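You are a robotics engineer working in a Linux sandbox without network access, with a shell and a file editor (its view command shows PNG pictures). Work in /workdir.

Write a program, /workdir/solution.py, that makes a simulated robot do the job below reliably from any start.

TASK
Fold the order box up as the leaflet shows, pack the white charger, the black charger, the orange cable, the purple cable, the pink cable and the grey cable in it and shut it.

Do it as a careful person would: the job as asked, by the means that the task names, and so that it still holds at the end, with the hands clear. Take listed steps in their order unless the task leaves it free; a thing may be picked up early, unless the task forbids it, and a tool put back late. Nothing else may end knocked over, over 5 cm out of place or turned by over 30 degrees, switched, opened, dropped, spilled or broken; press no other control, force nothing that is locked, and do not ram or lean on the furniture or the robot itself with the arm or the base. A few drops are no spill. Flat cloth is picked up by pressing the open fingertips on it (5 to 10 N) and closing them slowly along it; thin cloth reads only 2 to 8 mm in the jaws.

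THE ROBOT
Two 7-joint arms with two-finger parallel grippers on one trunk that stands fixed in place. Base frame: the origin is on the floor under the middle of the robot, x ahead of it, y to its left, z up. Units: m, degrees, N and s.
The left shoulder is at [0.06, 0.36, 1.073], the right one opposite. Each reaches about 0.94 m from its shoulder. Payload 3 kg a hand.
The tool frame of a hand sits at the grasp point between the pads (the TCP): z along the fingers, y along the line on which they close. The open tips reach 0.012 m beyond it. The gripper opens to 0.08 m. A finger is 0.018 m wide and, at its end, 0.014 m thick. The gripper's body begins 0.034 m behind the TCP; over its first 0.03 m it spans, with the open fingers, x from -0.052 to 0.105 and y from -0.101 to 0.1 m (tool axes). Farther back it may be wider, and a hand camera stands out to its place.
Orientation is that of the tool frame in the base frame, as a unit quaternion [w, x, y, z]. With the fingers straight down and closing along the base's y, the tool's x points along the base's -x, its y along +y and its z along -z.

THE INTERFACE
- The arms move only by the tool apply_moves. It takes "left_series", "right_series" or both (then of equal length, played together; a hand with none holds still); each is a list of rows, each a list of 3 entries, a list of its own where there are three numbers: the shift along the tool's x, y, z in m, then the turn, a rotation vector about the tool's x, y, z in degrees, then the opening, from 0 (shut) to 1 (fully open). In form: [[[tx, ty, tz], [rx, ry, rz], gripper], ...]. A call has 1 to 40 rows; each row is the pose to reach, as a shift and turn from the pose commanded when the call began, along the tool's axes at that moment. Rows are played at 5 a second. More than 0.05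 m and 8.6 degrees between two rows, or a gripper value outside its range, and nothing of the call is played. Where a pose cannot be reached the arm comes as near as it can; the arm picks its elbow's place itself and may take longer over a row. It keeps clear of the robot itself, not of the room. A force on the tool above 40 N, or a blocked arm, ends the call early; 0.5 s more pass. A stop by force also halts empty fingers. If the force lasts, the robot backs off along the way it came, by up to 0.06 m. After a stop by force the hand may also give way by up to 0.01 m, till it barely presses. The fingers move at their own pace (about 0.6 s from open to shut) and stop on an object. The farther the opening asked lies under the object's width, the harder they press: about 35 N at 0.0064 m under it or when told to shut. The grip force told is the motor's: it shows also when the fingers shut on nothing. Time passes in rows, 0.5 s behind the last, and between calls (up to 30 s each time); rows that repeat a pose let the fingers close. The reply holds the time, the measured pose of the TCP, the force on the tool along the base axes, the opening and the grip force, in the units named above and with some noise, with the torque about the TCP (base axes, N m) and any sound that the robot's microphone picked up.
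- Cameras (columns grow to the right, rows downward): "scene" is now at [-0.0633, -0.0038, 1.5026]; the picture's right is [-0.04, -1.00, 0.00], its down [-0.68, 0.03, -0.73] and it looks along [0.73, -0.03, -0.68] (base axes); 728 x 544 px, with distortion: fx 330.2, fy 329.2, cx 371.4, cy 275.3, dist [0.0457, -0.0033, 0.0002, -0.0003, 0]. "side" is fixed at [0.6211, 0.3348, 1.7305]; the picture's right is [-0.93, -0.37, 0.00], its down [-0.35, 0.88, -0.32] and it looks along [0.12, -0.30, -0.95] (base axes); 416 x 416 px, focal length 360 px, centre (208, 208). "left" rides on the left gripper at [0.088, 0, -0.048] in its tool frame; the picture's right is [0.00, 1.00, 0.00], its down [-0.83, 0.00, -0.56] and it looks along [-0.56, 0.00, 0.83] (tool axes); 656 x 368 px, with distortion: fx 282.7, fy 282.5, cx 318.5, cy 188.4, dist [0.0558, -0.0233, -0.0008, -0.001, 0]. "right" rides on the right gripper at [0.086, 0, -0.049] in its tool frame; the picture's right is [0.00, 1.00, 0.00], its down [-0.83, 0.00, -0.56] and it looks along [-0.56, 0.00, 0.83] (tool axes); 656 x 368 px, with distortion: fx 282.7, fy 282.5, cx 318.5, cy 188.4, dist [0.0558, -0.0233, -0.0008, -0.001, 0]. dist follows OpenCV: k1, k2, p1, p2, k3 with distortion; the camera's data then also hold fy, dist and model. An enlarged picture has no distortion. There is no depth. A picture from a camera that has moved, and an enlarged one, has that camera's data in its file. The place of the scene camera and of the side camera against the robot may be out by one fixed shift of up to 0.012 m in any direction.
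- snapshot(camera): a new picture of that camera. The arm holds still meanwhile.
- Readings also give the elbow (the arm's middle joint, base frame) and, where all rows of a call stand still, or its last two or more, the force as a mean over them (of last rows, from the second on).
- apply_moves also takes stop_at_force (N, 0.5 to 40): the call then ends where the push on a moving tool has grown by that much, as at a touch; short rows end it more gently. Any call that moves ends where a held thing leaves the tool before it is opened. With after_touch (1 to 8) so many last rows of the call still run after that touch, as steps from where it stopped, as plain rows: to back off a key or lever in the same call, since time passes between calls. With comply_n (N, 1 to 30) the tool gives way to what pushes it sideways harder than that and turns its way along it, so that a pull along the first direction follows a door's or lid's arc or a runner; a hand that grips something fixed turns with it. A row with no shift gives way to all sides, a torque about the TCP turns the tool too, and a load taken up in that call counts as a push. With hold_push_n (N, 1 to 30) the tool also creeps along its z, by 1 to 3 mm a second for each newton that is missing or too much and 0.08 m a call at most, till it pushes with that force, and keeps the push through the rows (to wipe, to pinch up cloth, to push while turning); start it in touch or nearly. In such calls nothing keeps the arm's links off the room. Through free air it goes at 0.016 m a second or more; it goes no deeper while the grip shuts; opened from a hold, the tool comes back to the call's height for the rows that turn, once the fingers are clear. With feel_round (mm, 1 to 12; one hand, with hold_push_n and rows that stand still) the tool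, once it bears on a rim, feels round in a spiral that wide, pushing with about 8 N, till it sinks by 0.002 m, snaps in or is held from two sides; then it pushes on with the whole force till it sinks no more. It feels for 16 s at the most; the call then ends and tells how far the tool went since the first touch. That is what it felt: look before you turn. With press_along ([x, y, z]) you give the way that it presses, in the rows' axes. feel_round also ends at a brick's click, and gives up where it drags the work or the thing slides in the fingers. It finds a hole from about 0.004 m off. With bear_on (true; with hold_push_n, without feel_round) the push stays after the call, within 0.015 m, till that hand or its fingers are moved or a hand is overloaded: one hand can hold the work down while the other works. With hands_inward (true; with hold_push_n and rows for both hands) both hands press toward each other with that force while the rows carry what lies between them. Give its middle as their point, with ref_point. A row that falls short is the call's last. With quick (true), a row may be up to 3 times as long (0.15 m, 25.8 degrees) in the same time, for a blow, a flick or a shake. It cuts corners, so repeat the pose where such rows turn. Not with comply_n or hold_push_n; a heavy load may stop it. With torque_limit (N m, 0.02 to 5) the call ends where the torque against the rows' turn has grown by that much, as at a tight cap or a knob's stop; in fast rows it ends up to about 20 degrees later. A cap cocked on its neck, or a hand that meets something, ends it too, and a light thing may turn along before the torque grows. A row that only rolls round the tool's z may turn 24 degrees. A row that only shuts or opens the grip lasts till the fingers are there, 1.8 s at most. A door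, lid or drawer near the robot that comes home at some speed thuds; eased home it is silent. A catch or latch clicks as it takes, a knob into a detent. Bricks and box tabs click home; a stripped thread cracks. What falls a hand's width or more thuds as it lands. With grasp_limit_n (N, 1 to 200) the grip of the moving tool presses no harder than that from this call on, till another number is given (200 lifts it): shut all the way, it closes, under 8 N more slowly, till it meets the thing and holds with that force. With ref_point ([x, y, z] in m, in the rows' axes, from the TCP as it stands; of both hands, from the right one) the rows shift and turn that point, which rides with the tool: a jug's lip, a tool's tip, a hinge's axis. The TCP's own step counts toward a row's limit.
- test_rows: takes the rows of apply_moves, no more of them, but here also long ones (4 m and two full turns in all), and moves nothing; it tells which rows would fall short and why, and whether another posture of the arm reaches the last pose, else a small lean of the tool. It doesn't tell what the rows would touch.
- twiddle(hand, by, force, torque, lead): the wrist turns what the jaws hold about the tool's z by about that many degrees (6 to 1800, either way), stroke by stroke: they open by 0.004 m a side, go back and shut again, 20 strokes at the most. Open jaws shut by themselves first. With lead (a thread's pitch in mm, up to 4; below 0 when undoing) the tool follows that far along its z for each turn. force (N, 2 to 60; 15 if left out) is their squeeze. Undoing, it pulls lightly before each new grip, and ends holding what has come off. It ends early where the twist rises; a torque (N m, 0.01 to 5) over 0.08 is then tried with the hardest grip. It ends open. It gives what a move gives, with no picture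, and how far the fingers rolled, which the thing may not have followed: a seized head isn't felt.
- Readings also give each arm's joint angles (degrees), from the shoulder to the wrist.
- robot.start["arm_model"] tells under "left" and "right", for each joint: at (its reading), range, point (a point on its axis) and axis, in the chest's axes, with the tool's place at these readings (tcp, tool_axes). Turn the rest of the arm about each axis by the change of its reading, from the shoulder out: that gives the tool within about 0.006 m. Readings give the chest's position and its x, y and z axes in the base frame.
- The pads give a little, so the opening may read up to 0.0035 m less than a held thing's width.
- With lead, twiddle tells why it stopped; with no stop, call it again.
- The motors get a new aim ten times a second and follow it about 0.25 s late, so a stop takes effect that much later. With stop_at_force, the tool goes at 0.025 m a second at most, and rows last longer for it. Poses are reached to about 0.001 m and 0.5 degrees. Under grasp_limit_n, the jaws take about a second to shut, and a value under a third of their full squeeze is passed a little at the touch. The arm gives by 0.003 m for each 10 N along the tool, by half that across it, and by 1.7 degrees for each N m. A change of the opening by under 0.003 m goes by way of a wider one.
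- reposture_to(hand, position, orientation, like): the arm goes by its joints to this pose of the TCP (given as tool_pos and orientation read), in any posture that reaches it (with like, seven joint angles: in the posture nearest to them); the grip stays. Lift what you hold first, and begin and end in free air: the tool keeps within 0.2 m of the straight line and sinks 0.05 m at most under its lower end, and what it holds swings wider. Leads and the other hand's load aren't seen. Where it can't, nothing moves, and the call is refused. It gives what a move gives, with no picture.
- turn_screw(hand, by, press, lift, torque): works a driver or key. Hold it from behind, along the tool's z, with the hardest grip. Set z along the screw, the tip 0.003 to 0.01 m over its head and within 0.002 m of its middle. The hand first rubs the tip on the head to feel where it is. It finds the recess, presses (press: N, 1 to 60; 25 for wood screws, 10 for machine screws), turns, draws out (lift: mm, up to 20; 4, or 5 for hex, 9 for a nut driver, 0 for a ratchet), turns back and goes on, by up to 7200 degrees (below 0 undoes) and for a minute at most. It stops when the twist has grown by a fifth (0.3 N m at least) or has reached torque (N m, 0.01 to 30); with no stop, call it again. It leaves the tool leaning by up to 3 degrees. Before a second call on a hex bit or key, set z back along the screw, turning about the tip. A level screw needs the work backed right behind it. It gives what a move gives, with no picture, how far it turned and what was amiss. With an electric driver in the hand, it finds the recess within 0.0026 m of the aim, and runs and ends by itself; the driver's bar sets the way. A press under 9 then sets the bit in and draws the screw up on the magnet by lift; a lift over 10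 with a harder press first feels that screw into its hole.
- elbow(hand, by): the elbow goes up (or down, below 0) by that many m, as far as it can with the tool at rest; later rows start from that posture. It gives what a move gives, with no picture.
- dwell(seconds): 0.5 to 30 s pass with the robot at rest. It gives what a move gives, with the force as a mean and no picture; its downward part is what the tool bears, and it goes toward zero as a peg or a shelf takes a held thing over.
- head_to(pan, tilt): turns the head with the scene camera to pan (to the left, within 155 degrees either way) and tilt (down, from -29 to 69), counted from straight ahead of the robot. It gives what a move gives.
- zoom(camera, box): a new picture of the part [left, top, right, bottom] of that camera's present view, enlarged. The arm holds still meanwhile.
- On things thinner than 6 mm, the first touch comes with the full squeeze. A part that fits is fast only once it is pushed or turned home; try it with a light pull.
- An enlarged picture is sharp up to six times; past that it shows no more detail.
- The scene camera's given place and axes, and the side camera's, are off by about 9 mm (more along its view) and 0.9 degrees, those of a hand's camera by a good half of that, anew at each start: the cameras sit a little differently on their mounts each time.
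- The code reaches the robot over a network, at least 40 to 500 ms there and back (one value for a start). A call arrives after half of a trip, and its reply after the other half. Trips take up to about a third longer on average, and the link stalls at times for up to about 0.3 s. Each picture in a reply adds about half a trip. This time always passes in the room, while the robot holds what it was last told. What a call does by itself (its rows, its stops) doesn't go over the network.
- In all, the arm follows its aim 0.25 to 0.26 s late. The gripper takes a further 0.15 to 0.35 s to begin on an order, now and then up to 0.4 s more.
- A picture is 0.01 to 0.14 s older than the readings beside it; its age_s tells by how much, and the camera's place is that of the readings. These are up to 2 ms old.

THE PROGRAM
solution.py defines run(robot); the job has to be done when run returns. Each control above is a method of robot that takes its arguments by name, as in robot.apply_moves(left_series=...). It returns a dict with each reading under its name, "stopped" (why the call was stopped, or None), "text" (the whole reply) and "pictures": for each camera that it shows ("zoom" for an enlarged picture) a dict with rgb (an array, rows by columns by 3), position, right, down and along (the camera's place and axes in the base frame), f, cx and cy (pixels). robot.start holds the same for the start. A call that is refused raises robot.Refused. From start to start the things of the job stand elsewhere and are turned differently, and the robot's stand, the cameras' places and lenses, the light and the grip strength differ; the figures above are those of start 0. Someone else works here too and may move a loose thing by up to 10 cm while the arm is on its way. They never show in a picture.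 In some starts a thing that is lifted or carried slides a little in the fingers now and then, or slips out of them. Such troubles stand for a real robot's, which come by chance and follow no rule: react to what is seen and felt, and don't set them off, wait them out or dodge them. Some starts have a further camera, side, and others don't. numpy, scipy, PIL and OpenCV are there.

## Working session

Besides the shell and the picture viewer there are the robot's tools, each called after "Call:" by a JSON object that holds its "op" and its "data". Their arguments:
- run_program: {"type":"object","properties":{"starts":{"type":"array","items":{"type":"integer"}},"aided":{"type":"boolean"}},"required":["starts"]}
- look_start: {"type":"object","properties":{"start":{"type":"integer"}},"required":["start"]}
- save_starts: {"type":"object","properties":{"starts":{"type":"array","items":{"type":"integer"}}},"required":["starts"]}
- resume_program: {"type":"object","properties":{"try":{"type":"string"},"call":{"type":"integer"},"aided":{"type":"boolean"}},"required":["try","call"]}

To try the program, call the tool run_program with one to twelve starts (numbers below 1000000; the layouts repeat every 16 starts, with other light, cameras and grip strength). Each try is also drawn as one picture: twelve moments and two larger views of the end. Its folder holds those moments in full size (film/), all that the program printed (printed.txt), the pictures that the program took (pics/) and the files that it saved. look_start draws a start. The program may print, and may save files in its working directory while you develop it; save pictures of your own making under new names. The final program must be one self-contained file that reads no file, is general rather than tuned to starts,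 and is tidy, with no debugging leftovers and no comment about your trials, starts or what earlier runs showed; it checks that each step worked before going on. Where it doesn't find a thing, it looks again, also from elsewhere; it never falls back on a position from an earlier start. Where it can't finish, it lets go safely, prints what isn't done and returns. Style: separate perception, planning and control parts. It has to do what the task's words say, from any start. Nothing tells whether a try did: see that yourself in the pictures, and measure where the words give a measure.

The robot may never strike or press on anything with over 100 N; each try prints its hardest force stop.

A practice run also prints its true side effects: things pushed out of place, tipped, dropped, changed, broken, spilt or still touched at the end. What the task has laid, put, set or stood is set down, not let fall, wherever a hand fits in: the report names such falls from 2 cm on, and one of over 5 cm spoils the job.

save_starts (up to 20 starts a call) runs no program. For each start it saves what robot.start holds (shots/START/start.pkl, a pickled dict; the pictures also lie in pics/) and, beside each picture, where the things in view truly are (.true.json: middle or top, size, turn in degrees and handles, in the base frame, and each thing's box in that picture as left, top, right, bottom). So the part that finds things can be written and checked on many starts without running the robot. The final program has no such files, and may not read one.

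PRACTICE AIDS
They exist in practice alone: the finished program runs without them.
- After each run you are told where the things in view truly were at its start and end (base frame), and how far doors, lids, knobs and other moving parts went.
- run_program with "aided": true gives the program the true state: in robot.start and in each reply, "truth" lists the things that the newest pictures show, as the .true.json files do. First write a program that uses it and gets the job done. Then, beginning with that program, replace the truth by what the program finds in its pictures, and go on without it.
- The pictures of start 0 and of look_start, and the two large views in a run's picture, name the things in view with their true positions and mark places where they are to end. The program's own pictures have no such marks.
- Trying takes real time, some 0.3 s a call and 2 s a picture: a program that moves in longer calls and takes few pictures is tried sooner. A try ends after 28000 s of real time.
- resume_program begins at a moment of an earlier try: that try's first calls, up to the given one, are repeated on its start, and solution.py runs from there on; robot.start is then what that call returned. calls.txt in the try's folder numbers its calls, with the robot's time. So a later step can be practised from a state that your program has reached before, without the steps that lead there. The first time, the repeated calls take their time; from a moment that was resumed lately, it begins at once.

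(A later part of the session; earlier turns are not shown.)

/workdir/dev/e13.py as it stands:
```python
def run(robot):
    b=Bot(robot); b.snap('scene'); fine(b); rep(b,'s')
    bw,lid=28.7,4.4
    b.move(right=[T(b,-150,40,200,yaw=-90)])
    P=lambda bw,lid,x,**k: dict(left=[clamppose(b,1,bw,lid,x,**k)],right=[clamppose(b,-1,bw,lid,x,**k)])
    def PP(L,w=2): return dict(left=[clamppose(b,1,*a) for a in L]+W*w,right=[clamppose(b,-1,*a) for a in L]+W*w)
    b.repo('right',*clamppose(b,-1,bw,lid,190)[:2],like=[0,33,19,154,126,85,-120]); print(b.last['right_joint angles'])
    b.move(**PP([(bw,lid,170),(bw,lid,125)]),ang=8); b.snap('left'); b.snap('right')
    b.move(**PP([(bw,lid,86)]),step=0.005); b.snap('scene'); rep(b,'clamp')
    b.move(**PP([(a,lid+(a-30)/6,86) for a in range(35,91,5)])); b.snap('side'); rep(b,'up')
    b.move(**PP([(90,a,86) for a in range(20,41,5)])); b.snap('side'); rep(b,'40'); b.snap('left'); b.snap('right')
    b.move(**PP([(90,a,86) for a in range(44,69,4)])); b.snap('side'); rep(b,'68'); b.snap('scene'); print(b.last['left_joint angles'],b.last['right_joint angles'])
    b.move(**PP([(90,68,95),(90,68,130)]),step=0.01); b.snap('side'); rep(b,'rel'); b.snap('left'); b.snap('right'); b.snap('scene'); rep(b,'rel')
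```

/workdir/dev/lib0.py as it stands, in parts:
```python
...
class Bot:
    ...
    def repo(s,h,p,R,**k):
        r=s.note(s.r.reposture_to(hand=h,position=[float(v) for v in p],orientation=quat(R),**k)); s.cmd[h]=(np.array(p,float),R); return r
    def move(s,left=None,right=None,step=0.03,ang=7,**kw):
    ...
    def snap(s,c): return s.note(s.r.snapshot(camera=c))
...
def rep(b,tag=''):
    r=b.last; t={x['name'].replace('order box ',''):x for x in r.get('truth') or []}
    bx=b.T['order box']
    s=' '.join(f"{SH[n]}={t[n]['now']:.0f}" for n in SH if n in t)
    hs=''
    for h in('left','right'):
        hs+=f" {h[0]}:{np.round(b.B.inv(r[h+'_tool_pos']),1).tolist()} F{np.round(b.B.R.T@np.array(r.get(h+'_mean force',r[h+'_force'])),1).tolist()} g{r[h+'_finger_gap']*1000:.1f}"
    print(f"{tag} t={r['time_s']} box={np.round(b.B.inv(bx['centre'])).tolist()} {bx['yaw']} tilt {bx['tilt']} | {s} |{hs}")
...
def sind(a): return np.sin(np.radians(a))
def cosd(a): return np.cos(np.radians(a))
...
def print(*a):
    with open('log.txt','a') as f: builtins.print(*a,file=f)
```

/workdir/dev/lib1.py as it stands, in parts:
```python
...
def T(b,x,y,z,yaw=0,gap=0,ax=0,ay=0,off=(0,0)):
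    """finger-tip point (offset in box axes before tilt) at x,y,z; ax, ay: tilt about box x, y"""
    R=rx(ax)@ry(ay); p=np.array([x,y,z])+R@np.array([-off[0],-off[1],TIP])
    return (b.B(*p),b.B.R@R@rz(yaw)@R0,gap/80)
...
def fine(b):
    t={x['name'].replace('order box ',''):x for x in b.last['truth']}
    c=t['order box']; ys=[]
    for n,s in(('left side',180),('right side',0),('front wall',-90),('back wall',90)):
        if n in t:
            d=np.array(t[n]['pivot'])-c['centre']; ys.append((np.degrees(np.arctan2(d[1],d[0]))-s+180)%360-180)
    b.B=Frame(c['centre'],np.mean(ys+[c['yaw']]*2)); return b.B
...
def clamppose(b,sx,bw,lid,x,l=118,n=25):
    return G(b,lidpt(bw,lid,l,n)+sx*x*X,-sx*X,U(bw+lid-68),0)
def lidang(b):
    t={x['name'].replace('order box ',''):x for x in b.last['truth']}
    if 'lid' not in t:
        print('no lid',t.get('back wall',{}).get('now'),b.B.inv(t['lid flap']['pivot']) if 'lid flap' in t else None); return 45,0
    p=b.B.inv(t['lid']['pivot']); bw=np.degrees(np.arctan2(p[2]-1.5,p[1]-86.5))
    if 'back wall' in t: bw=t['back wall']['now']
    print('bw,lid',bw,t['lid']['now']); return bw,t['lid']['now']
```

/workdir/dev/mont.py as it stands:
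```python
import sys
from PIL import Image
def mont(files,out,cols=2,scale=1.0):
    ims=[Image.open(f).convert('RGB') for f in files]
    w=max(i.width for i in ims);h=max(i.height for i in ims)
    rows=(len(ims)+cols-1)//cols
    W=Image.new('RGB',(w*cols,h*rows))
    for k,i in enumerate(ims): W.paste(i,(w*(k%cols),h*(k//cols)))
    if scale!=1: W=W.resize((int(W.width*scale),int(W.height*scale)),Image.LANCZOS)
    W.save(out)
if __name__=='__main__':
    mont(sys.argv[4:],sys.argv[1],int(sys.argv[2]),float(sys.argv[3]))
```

View /tmp/m.png

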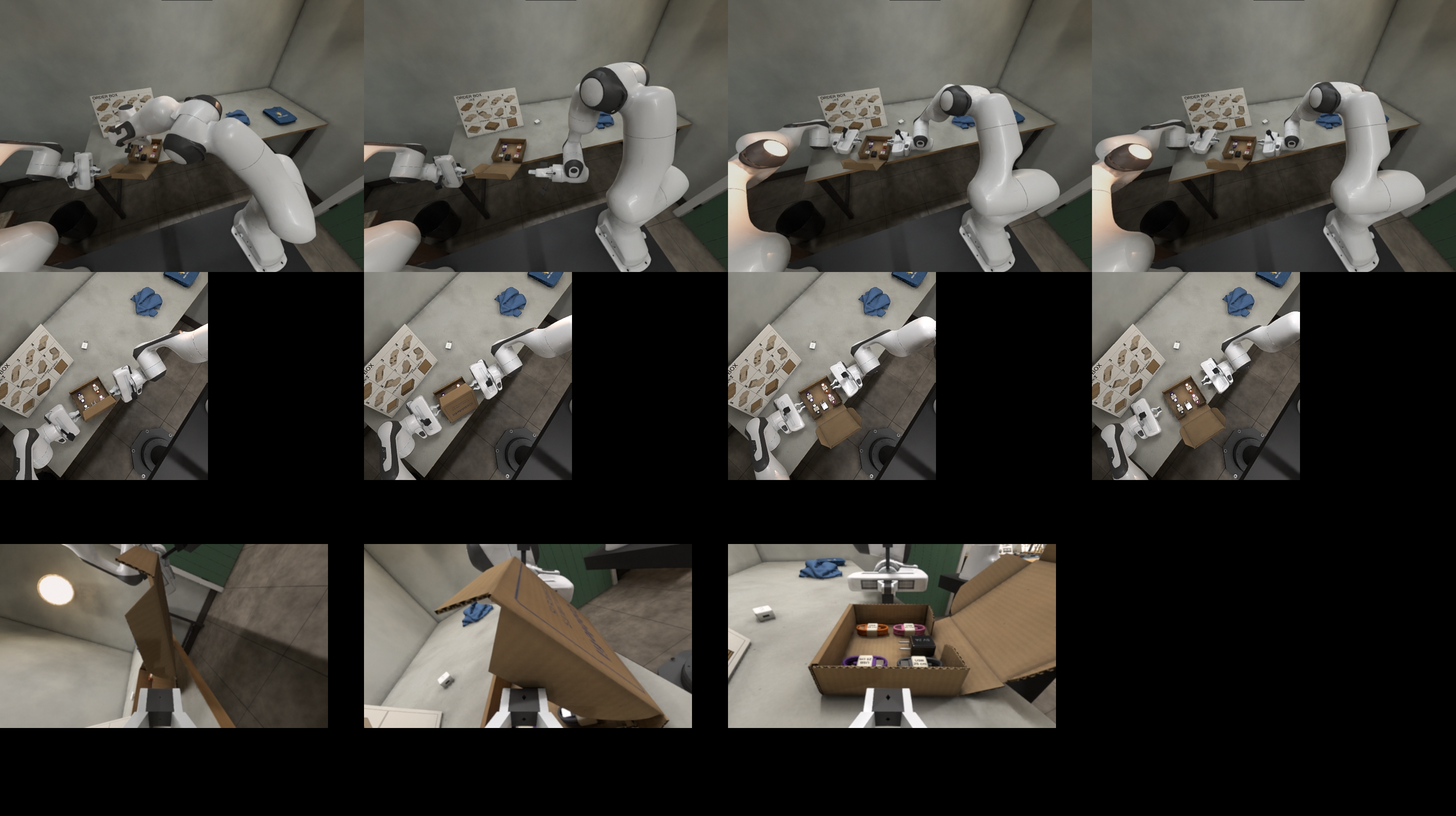

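```bash
cd /workdir; sed -i 's/U(bw+lid-68)/U(bw+lid-80)/' dev/lib1.py; sed -i 's/b.move(right=\[T(b,-150,40,200,yaw=-90)\])/b.move(right=[T(b,-150,40,200,yaw=-90)],left=[(b.B(190,220,130),None,0)])/; s/,86)/,85)/g' dev/e13.py; cat dev/lib0.py dev/lib1.py dev/e13.py > solution.py
```

```text
(no output)
```

Call:
{"op": "resume_program", "data": {"try": "035_start2", "call": 232, "aided": true}}

```text
start 2: the program ran to its end; ended at 519 s after 22 calls; force stops 0; side effects: none; picture: runs/038_start2/film.png
truly, at the start (base frame, m): order box middle [0.726, 0.013, 0.741], turned 8.0 degrees; white charger middle [0.91, -0.201, 0.752], turned -64.0 degrees; order box inside top [0.725, 0.014, 0.743], turned 8.0 degrees; black charger middle [0.62, -0.296, 0.752], turned -2.0 degrees; orange cable middle [0.661, -0.453, 0.749], turned -118.0 degrees; purple cable middle [0.867, -0.306, 0.749], turned -79.0 degrees; pink cable middle [0.776, -0.293, 0.749], turned 168.0 degrees; grey cable middle [0.639, -0.378, 0.749], turned 163.0 degrees; order box left back ear middle [0.595, 0.106, 0.741], turned to 0.0 degrees (shut 90.0, open 0.0); order box left side middle [0.61, -0.004, 0.741], turned to 0.0 degrees (shut 90.0, open 0.0); order box left lid wing middle [0.589, 0.217, 0.741], turned to 0.0 degrees (shut 90.0, open 0.0); order box left front ear middle [0.626, -0.115, 0.741], turned to -0.0 degrees (shut 90.0, open 0.0); order box back wall middle [0.71, 0.123, 0.741], turned to -0.0 degrees (shut 90.0, open 0.0); order box lid middle [0.695, 0.229, 0.741], turned to 0.0 degrees (shut 90.0, open 0.0); order box inner wall middle [0.75, -0.154, 0.741], turned to -0.0 degrees (shut 90.0, open 0.0); order box front wall middle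 [0.742, -0.098, 0.741], turned to -0.0 degrees (shut 90.0, open 0.0)
truly, at the end (base frame, m): order box middle [0.649, 0.046, 0.741], turned 70.0 degrees; white charger middle [0.91, -0.201, 0.752], turned -64.0 degrees; order box inside top [0.648, 0.047, 0.743], turned 70.0 degrees; black charger middle [0.608, 0.066, 0.755], turned -20.0 degrees; orange cable middle [0.666, -0.014, 0.752], turned 161.0 degrees; purple cable middle [0.7, 0.081, 0.752], turned -20.0 degrees; pink cable middle [0.594, 0.012, 0.752], turned 160.0 degrees; grey cable middle [0.633, 0.108, 0.752], turned 159.0 degrees; order box right side middle [0.68, 0.133, 0.767], turned to 89.5 degrees (shut 90.0, open 0.0); order box left side middle [0.618, -0.04, 0.767], turned to 89.0 degrees (shut 90.0, open 0.0); order box right back ear middle [0.594, 0.134, 0.767], turned to 93.3 degrees (shut 90.0, open 0.0); order box left back ear middle [0.551, 0.014, 0.767], turned to 92.4 degrees (shut 90.0, open 0.0); order box wall top middle [0.728, 0.018, 0.792], turned to 87.2 degrees (shut 90.0, open 0.0); order box inner wall middle [0.724, 0.02, 0.767], turned to 91.9 degrees (shut 90.0, open 0.0); order box front wall middle [0.731, 0.017, 0.767], turned to 89.4 degrees (shut 90.0, open 0.0); order box back wall middle [0.546, 0.083, 0.751], turned to 23.3 degrees (shut 90.0, open 0.0)
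truly, parts that move: order box left back ear turns from 90 (shut) to 0 (open) degrees: 0 at the start, 0 to 92.4 on the way, 92.4 at the end; order box left side turns from 90 (shut) to 0 (open) degrees: 0 at the start, 0 to 89 on the way, 89 at the end; order box left lid wing turns from 90 (shut) to 0 (open) degrees: 0 at the start, 0 to 96 on the way, 93.8 at the end; order box left front ear turns from 90 (shut) to 0 (open) degrees: -0 at the start, -0 to 89.6 on the way, 89.6 at the end; order box back wall turns from 90 (shut) to 0 (open) degrees: -0 at the start, -0 to 28.7 on the way, 23.3 at the end; order box lid turns from 90 (shut) to 0 (open) degrees: 0 at the start, 0 to 48.6 on the way, 48.6 at the end; order box inner wall turns from 90 (shut) to 0 (open) degrees: -0 at the start, -0 to 91.9 on the way, 91.9 at the end; order box front wall turns from 90 (shut) to 0 (open) degrees: -0 at the start, -0 to 89.4 on the way, 89.4 at the end
```

```bash
cd /workdir; dev/lg; d=$(ls -d runs/*|tail -1); python dev/mont.py /tmp/m.png 3 0.6 $d/pics/*left*.png $d/pics/*right*.png
```

```text
s t=494.4 box=[0,0,1] 70 | RS=89 RFE=90 LBE=91 RBE=92 WT=87 IW=92 BW=29 RW=52 | l:[194.8,212.9,81.6] F[-0.1,0.5,-1.3] g0 r:[42.5,41,103.2] F[0.1,-0.5,0.6] g32.1
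[18.1,24.3,3.1,159.7,130.7,91.6,-140.5]
clamp t=508.3 box=[1,-4,2] 70 | LS=89 LBE=91 RBE=92 BW=24 LID=4 LW=93 RW=94 FL=60 | l:[98.9,216.5,110.8] F[4.3,0.3,-0.8] g0 r:[-99.3,214.9,110.2] F[-4.4,0.7,1.8] g0
up t=512 box=[1,-12,1] 70 | LS=89 RS=89 LBE=91 RBE=92 LID=23 LW=96 RW=96 FL=60 | l:[98.1,33.4,160.9] F[4.5,0.4,3.3] g0 r:[-97.3,32.4,159.6] F[-3.8,-1.2,1.4] g0
40 t=514.1 box=[-0,-12,1] 70 | LS=89 RS=89 LBE=91 RBE=92 LID=49 LW=94 RW=96 FL=60 | l:[98.1,-8.8,126.1] F[3.9,0,1.9] g0 r:[-98.6,-8.7,124.8] F[-3.6,-0.8,-0.4] g0
68 t=516.8 box=[-0,-12,1] 70 | LS=89 RS=90 LBE=92 RBE=93 WT=87 IW=92 BW=23 RW=54 | l:[97.4,-32.3,71.8] F[0.2,-0.1,-0.2] g0 r:[-97,-33.1,71.7] F[0.1,-0.2,-0.5] g0
[-17.4,76.8,31.3,65,48.8,88.8,36.7] [2.8,48.1,11.8,112.1,116.9,72.6,2]
rel t=519 box=[-0,-12,1] 70 | LS=89 RS=90 LBE=92 RBE=93 WT=87 IW=92 BW=23 RW=54 | l:[142.5,-31.8,72.5] F[0,0.1,0.1] g0 r:[-141.6,-32.4,73] F[-0,-0,0.5] g0
rel t=519 box=[-0,-12,1] 70 | LS=89 RS=90 LBE=92 RBE=93 WT=87 IW=92 BW=23 RW=54 | l:[142.5,-31.8,72.5] F[0,0.1,0.1] g0 r:[-141.6,-32.4,73] F[-0,-0,0.5] g0
254 519.4 s snapshot
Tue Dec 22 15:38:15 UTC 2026
```

View /tmp/m.png

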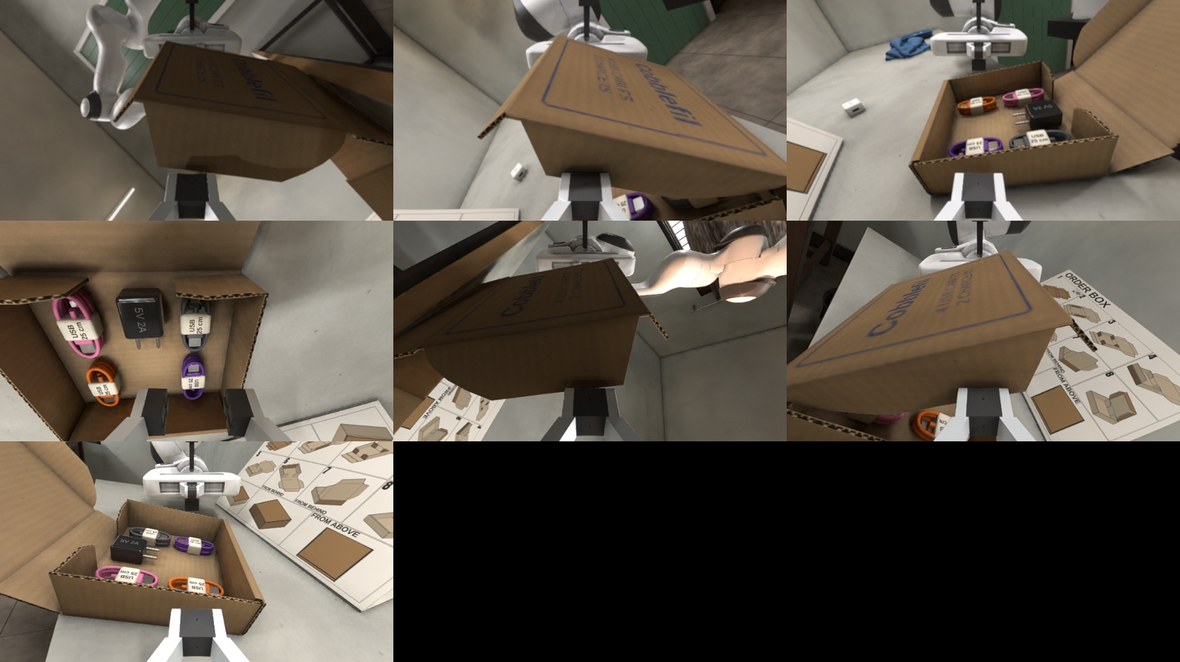

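```bash
cd /workdir; cat > dev/e13.py <<'E'
def run(robot):
    b=Bot(robot); b.snap('scene'); fine(b); rep(b,'s')
    bw,lid=28.7,4.4
    b.move(right=[T(b,-150,40,200,yaw=-90)],left=[(b.B(190,220,130),None,0)])
    def CP(sx,bw,lid,x,dy=0,n=22):
        p,R,g=clamppose(b,sx,bw,lid,x,n=n); return p+b.B.R[:,1]*dy/1000,R,g
    def PP(L,w=3): return dict(left=[CP(1,*a) for a in L]+W*w,right=[CP(-1,*a) for a in L]+W*w)
    b.repo('right',*clamppose(b,-1,bw,lid,190)[:2],like=[0,33,19,154,126,85,-120]); print(b.last['right_joint angles'])
    b.move(**PP([(bw,lid,170),(bw,lid,125,0,14)]),ang=8)
    b.move(**PP([(bw,lid,103,0,14),(bw,lid,88,0,22),(bw,lid,83)]),step=0.005); b.snap('scene'); rep(b,'clamp')
    b.move(**PP([(a,lid+(a-30)/10,83,-(a-30)/6) for a in range(35,91,5)])); b.snap('side'); rep(b,'up'); lidang(b)
    for a0 in (10,20,30,40):
        b.move(**PP([(90,a,83,-10-(a-10)*0.7) for a in (a0+3,a0+6,a0+10)])); b.snap('side'); rep(b,f'{a0+10}'); lidang(b); b.snap('left')
    b.move(**PP([(90,a,83,-40) for a in range(53,69,3)])); b.snap('side'); rep(b,'68'); lidang(b); b.snap('left')
    b.move(**PP([(90,68,95,-40),(90,68,130,-40)]),step=0.01); b.snap('side'); rep(b,'rel'); lidang(b); b.snap('left')
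E
cat dev/lib0.py dev/lib1.py dev/e13.py > solution.py
```

```text
(no output)
```

Call:
{"op": "resume_program", "data": {"try": "035_start2", "call": 232, "aided": true}}

```text
start 2: the program ran to its end; ended at 526 s after 26 calls; force stops 0; side effects: none; picture: runs/039_start2/film.png
truly, at the start (base frame, m): order box middle [0.726, 0.013, 0.741], turned 8.0 degrees; white charger middle [0.91, -0.201, 0.752], turned -64.0 degrees; order box inside top [0.725, 0.014, 0.743], turned 8.0 degrees; black charger middle [0.62, -0.296, 0.752], turned -2.0 degrees; orange cable middle [0.661, -0.453, 0.749], turned -118.0 degrees; purple cable middle [0.867, -0.306, 0.749], turned -79.0 degrees; pink cable middle [0.776, -0.293, 0.749], turned 168.0 degrees; grey cable middle [0.639, -0.378, 0.749], turned 163.0 degrees; order box left back ear middle [0.595, 0.106, 0.741], turned to 0.0 degrees (shut 90.0, open 0.0); order box left side middle [0.61, -0.004, 0.741], turned to 0.0 degrees (shut 90.0, open 0.0); order box left lid wing middle [0.589, 0.217, 0.741], turned to 0.0 degrees (shut 90.0, open 0.0); order box left front ear middle [0.626, -0.115, 0.741], turned to -0.0 degrees (shut 90.0, open 0.0); order box back wall middle [0.71, 0.123, 0.741], turned to -0.0 degrees (shut 90.0, open 0.0); order box lid middle [0.695, 0.229, 0.741], turned to 0.0 degrees (shut 90.0, open 0.0); order box inner wall middle [0.75, -0.154, 0.741], turned to -0.0 degrees (shut 90.0, open 0.0); order box front wall middle [0.742, -0.098, 0.741], turned to -0.0 degrees (shut 90.0, open 0.0)
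truly, at the end (base frame, m): order box middle [0.675, 0.037, 0.741], turned 71.0 degrees; white charger middle [0.91, -0.201, 0.752], turned -64.0 degrees; orange cable middle [0.697, -0.025, 0.752], turned 161.0 degrees; purple cable middle [0.731, 0.07, 0.752], turned -20.0 degrees; order box right lid wing middle [0.705, 0.12, 0.806], turned to 87.2 degrees (shut 90.0, open 0.0); order box left lid wing middle [0.646, -0.046, 0.806], turned to 87.2 degrees (shut 90.0, open 0.0); order box right side middle [0.706, 0.124, 0.767], turned to 89.1 degrees (shut 90.0, open 0.0); order box left side middle [0.645, -0.05, 0.767], turned to 89.0 degrees (shut 90.0, open 0.0); order box right back ear middle [0.619, 0.125, 0.767], turned to 92.0 degrees (shut 90.0, open 0.0); order box lid middle [0.665, 0.041, 0.822], turned to 67.3 degrees (shut 90.0, open 0.0); order box left back ear middle [0.576, 0.004, 0.767], turned to 91.4 degrees (shut 90.0, open 0.0); order box lid flap middle [0.752, 0.01, 0.84], turned to 59.8 degrees (shut 90.0, open 0.0); order box wall top middle [0.754, 0.009, 0.792], turned to 87.4 degrees (shut 90.0, open 0.0); order box inner wall middle [0.751, 0.01, 0.767], turned to 91.8 degrees (shut 90.0, open 0.0); order box front wall middle [0.757, 0.008, 0.767], turned to 89.4 degrees (shut 90.0, open 0.0); order box back wall middle [0.594, 0.066, 0.767], turned to 90.5 degrees (shut 90.0, open 0.0)
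truly, parts that move: order box left back ear turns from 90 (shut) to 0 (open) degrees: 0 at the start, 0 to 91.4 on the way, 91.4 at the end; order box left side turns from 90 (shut) to 0 (open) degrees: 0 at the start, 0 to 89 on the way, 89 at the end; order box left lid wing turns from 90 (shut) to 0 (open) degrees: 0 at the start, 0 to 98.7 on the way, 87.2 at the end; order box left front ear turns from 90 (shut) to 0 (open) degrees: -0 at the start, -0 to 89.6 on the way, 89.6 at the end; order box back wall turns from 90 (shut) to 0 (open) degrees: -0 at the start, -0 to 90.5 on the way, 90.5 at the end; order box lid turns from 90 (shut) to 0 (open) degrees: 0 at the start, 0 to 67.6 on the way, 67.3 at the end; order box inner wall turns from 90 (shut) to 0 (open) degrees: -0 at the start, -0 to 91.8 on the way, 91.8 at the end; order box front wall turns from 90 (shut) to 0 (open) degrees: -0 at the start, -0 to 89.4 on the way, 89.4 at the end
```

```bash
cd /workdir; dev/lg; d=$(ls -d runs/*|tail -1); python dev/mont.py /tmp/m.png 3 0.6 $d/pics/*left*.png
```

```text
s t=494.4 box=[0,0,1] 70 | RS=89 RFE=90 LBE=91 RBE=92 WT=87 IW=92 BW=29 RW=52 | l:[194.8,212.9,81.6] F[-0.1,0.5,-1.3] g0 r:[42.5,41,103.2] F[0.1,-0.5,0.6] g32.1
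[18.1,24.3,3.1,159.7,130.7,91.6,-140.5]
clamp t=509.1 box=[-0,-2,1] 70 | LS=89 LBE=91 RBE=92 BW=29 LID=4 LW=94 RW=96 FL=60 | l:[100.2,217.2,107.5] F[10.9,0.8,-0.1] g0 r:[-99.2,216.7,107.5] F[-9.5,-0.3,0.7] g0
up t=512.8 box=[0,-15,1] 71 | LS=89 RS=89 LBE=91 RBE=92 LID=17 LW=99 RW=98 FL=60 | l:[98.8,33.7,164.3] F[9.9,0.3,1.3] g0 r:[-99,30.7,163] F[-9.8,-0.3,0.5] g0
bw,lid 101.74168263359637 16.6
20 t=514.6 box=[0,-18,1] 71 | LS=89 RS=89 LBE=91 RBE=92 LID=20 LW=97 RW=95 FL=60 | l:[99.4,7.9,156.2] F[8.6,0.6,1.3] g0 r:[-99.2,5.7,154.7] F[-7.9,-0.5,0.1] g0
bw,lid 110.82886374136189 19.8
30 t=516.6 box=[0,-24,1] 70 | LS=89 RS=89 LBE=91 RBE=92 LID=30 LW=97 RW=95 FL=60 | l:[99.8,-16.7,143.4] F[8.5,0,2.6] g0 r:[-98.9,-17.3,142] F[-8.6,-0.3,0] g0
bw,lid 116.62555739258285 30.1
40 t=518.6 box=[1,-32,1] 70 | LS=89 RS=89 LFE=90 RFE=90 LID=40 LW=97 RW=95 FL=60 | l:[100.1,-37.7,128.9] F[9.1,-0.1,-0.6] g0 r:[-98.4,-38.9,127.4] F[-8.8,0.3,1.5] g0
bw,lid 122.94552451687665 39.6
50 t=520.7 box=[1,-38,1] 71 | LS=89 RS=89 LFE=90 RFE=90 LID=50 LW=97 RW=94 FL=60 | l:[100.5,-55.9,111.2] F[8.9,-0,0.3] g0 r:[-98.3,-57.8,110.1] F[-8.4,0.5,0.3] g0
bw,lid 128.04812961965467 49.7
68 t=523.3 box=[1,-40,1] 71 | LS=89 RS=89 LFE=90 RFE=90 LID=68 LW=96 RW=95 FL=60 | l:[100.5,-70.8,75.8] F[8.7,0.6,1.1] g0 r:[-98.3,-72.6,74.8] F[-8.3,0.1,-0.1] g0
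bw,lid 128.9553808061645 67.6
rel t=525.9 box=[0,-39,1] 71 | LS=89 RS=89 LFE=90 RFE=90 RBE=92 LID=67 LW=87 RW=87 | l:[141,-69.1,76.7] F[0.1,-0,0.1] g0 r:[-142.7,-71.8,75.8] F[0.1,0,0.1] g0
bw,lid 128.71719855031867 67.3
258 526.1 s snapshot
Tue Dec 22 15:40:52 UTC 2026
```

View /tmp/m.png

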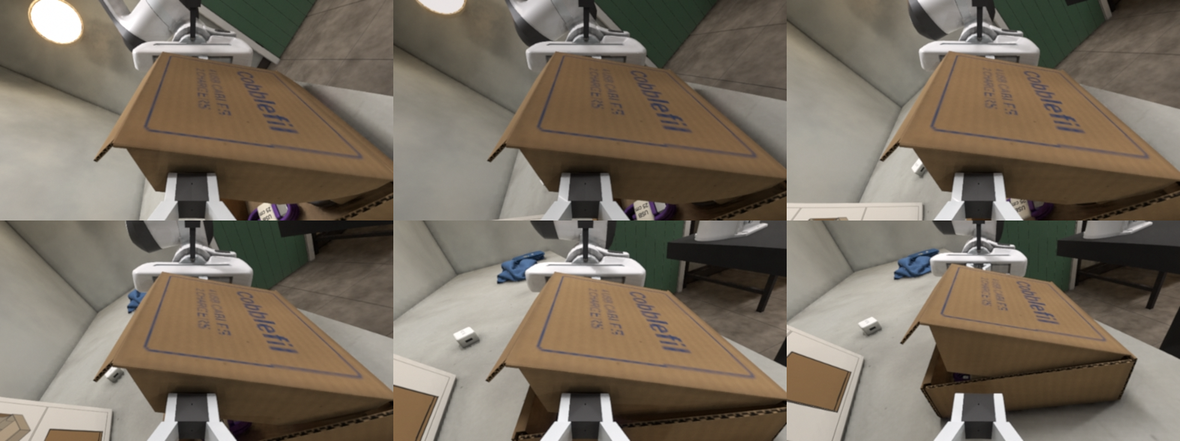

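```bash
cd /workdir; cat > dev/e14.py <<'E'
def run(robot):
    b=Bot(robot); b.snap('side'); fine(b); rep(b,'s')
    def L(phi,dy=0,dz=0):
        zB=53+71*np.tan(np.radians(phi))+dz
        return T(b,0,88+dy,zB-33.8,yaw=-180,gap=80,ax=-25,off=(0,40))
    def R(y,z): return T(b,0,y,z,yaw=90,ax=12,ay=-15,off=(0,HW))
    b.move(left=[(b.B(170,40,200),None,1)],right=[(b.B(-170,0,200),None,0)])
    b.repo('left',*L(23,10,70)[:2]); print(b.last['left_joint angles'])
    b.repo('right',*R(-125,150)[:2]); print(b.last['right_joint angles'])
    b.move(left=[L(23,6,10)],right=[R(-118,72)])
    b.move(left=[L(20.5,2)]+W*3,step=0.004); b.snap('right'); rep(b,'hold')
    hy,hz=86.5-163.5*cosd(20.5),51.5+163.5*sind(20.5)
    for a0 in (35,50,65):
        b.move(right=[R(hy-42*cosd(a)+1,hz-42*sind(a)-11) for a in (a0+5,a0+10,a0+15)]+W*3,step=0.004); b.snap('right'); rep(b,f'a{a0+15}')
    for ph in (17,14,10):
        b.move(left=[L(ph,0,-1)]+W*3,step=0.004); b.snap('right'); rep(b,f'phi{ph}')
    b.move(right=[R(-110,62),R(-130,100)]); b.snap('right'); rep(b,'out')
    for dz in (3,-3,-8):
        b.move(left=[L(0,-1,dz)]+W*3,step=0.004); b.snap('right'); rep(b,f'dz{dz}')
    b.move(left=[L(0,5,10),L(0,30,100)]); b.snap('right'); rep(b,'free')
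    robot.dwell(seconds=10); b.snap('right'); rep(b,'later'); b.snap('left'); rep(b,'later')
E
cat dev/lib0.py dev/lib1.py dev/e14.py > solution.py
```

```text
(no output)
```

Call:
{"op": "resume_program", "data": {"try": "039_start2", "call": 258, "aided": true}}

```text
start 2: the program crashed; ended at 531 s after 4 calls; force stops 0; side effects: none; picture: runs/040_start2/film.png
truly, at the start (base frame, m): order box middle [0.726, 0.013, 0.741], turned 8.0 degrees; white charger middle [0.91, -0.201, 0.752], turned -64.0 degrees; order box inside top [0.725, 0.014, 0.743], turned 8.0 degrees; black charger middle [0.62, -0.296, 0.752], turned -2.0 degrees; orange cable middle [0.661, -0.453, 0.749], turned -118.0 degrees; purple cable middle [0.867, -0.306, 0.749], turned -79.0 degrees; pink cable middle [0.776, -0.293, 0.749], turned 168.0 degrees; grey cable middle [0.639, -0.378, 0.749], turned 163.0 degrees; order box left back ear middle [0.595, 0.106, 0.741], turned to 0.0 degrees (shut 90.0, open 0.0); order box left side middle [0.61, -0.004, 0.741], turned to 0.0 degrees (shut 90.0, open 0.0); order box left lid wing middle [0.589, 0.217, 0.741], turned to 0.0 degrees (shut 90.0, open 0.0); order box left front ear middle [0.626, -0.115, 0.741], turned to -0.0 degrees (shut 90.0, open 0.0); order box back wall middle [0.71, 0.123, 0.741], turned to -0.0 degrees (shut 90.0, open 0.0); order box lid middle [0.695, 0.229, 0.741], turned to 0.0 degrees (shut 90.0, open 0.0); order box inner wall middle [0.75, -0.154, 0.741], turned to -0.0 degrees (shut 90.0, open 0.0); order box front wall middle [0.742, -0.098, 0.741], turned to -0.0 degrees (shut 90.0, open 0.0)
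truly, at the end (base frame, m): order box middle [0.675, 0.037, 0.741], turned 71.0 degrees; white charger middle [0.91, -0.201, 0.752], turned -64.0 degrees; purple cable middle [0.731, 0.07, 0.752], turned -20.0 degrees; order box lid middle [0.665, 0.041, 0.822], turned to 67.3 degrees (shut 90.0, open 0.0); order box back wall middle [0.594, 0.066, 0.767], turned to 90.5 degrees (shut 90.0, open 0.0); order box left back ear middle [0.576, 0.004, 0.767], turned to 91.4 degrees (shut 90.0, open 0.0); order box left lid wing middle [0.646, -0.046, 0.806], turned to 87.2 degrees (shut 90.0, open 0.0); order box right back ear middle [0.619, 0.125, 0.767], turned to 92.0 degrees (shut 90.0, open 0.0); order box right lid wing middle [0.705, 0.12, 0.806], turned to 87.2 degrees (shut 90.0, open 0.0); order box lid flap middle [0.752, 0.01, 0.84], turned to 59.8 degrees (shut 90.0, open 0.0); order box left side middle [0.645, -0.05, 0.767], turned to 89.0 degrees (shut 90.0, open 0.0); order box right side middle [0.706, 0.124, 0.767], turned to 89.1 degrees (shut 90.0, open 0.0); order box wall top middle [0.754, 0.009, 0.792], turned to 87.4 degrees (shut 90.0, open 0.0); order box inner wall middle [0.751, 0.01, 0.767], turned to 91.8 degrees (shut 90.0, open 0.0); order box front wall middle [0.757, 0.008, 0.767], turned to 89.4 degrees (shut 90.0, open 0.0); box leaflet middle [0.982, 0.137, 0.873], turned -87.0 degrees
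truly, parts that move: order box left back ear turns from 90 (shut) to 0 (open) degrees: 0 at the start, 0 to 91.4 on the way, 91.4 at the end; order box left side turns from 90 (shut) to 0 (open) degrees: 0 at the start, 0 to 89 on the way, 89 at the end; order box left lid wing turns from 90 (shut) to 0 (open) degrees: 0 at the start, 0 to 98.7 on the way, 87.2 at the end; order box left front ear turns from 90 (shut) to 0 (open) degrees: -0 at the start, -0 to 89.6 on the way, 89.6 at the end; order box back wall turns from 90 (shut) to 0 (open) degrees: -0 at the start, -0 to 90.5 on the way, 90.5 at the end; order box lid turns from 90 (shut) to 0 (open) degrees: 0 at the start, 0 to 67.6 on the way, 67.3 at the end; order box inner wall turns from 90 (shut) to 0 (open) degrees: -0 at the start, -0 to 91.8 on the way, 91.8 at the end; order box front wall turns from 90 (shut) to 0 (open) degrees: -0 at the start, -0 to 89.4 on the way, 89.4 at the end
Traceback (most recent call last):
  File "solution.py", line 243, in run
    b.repo('right',*R(-125,150)[:2]); print(b.last['right_joint angles'])
    ~~~~~~^^^^^^^^^^^^^^^^^^^^^^^^^^
  File "solution.py", line 24, in repo
    r=s.note(s.r.reposture_to(hand=h,position=[float(v) for v in p],orientation=quat(R),**k)); s.cmd[h]=(np.array(p,float),R); return r
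             ~~~~~~~~~~~~~~~~^^^^^^^^^^^^^^^^^^^^^^^^^^^^^^^^^^^^^^^^^^^^^^^^^^^^^^^^^^^^^^^
Refused: it found no way there; nothing moved
```

```bash
cd /workdir; dev/lg; d=$(ls -d runs/*|tail -1); python dev/mont.py /tmp/m.png 4 0.5 $d/pics/*right*.png $d/pics/*left*.png
```

```text
s t=526.1 box=[0,0,1] 71 | LS=89 RS=89 LFE=90 RFE=90 RBE=92 LID=67 LW=87 RW=87 | l:[140.4,-30.9,76.3] F[-1,0.1,-0.1] g0 r:[-143.4,-31.1,76] F[-0.4,0.2,-0.3] g0
[16.3,23.9,8.8,124.5,-38.2,8.6,-49.2]
261 531.3 s reposture_to
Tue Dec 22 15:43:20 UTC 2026Traceback (most recent call last):
  File "/workdir/dev/mont.py", line 12, in <module>
    mont(sys.argv[4:],sys.argv[1],int(sys.argv[2]),float(sys.argv[3]))
    ~~~~^^^^^^^^^^^^^^^^^^^^^^^^^^^^^^^^^^^^^^^^^^^^^^^^^^^^^^^^^^^^^^
  File "/workdir/dev/mont.py", line 4, in mont
    ims=[Image.open(f).convert('RGB') for f in files]
         ~~~~~~~~~~^^^
    fp = builtins.open(filename, "rb")
FileNotFoundError: [Errno 2] No such file or directory: 'runs/040_start2/pics/*right*.png'
```

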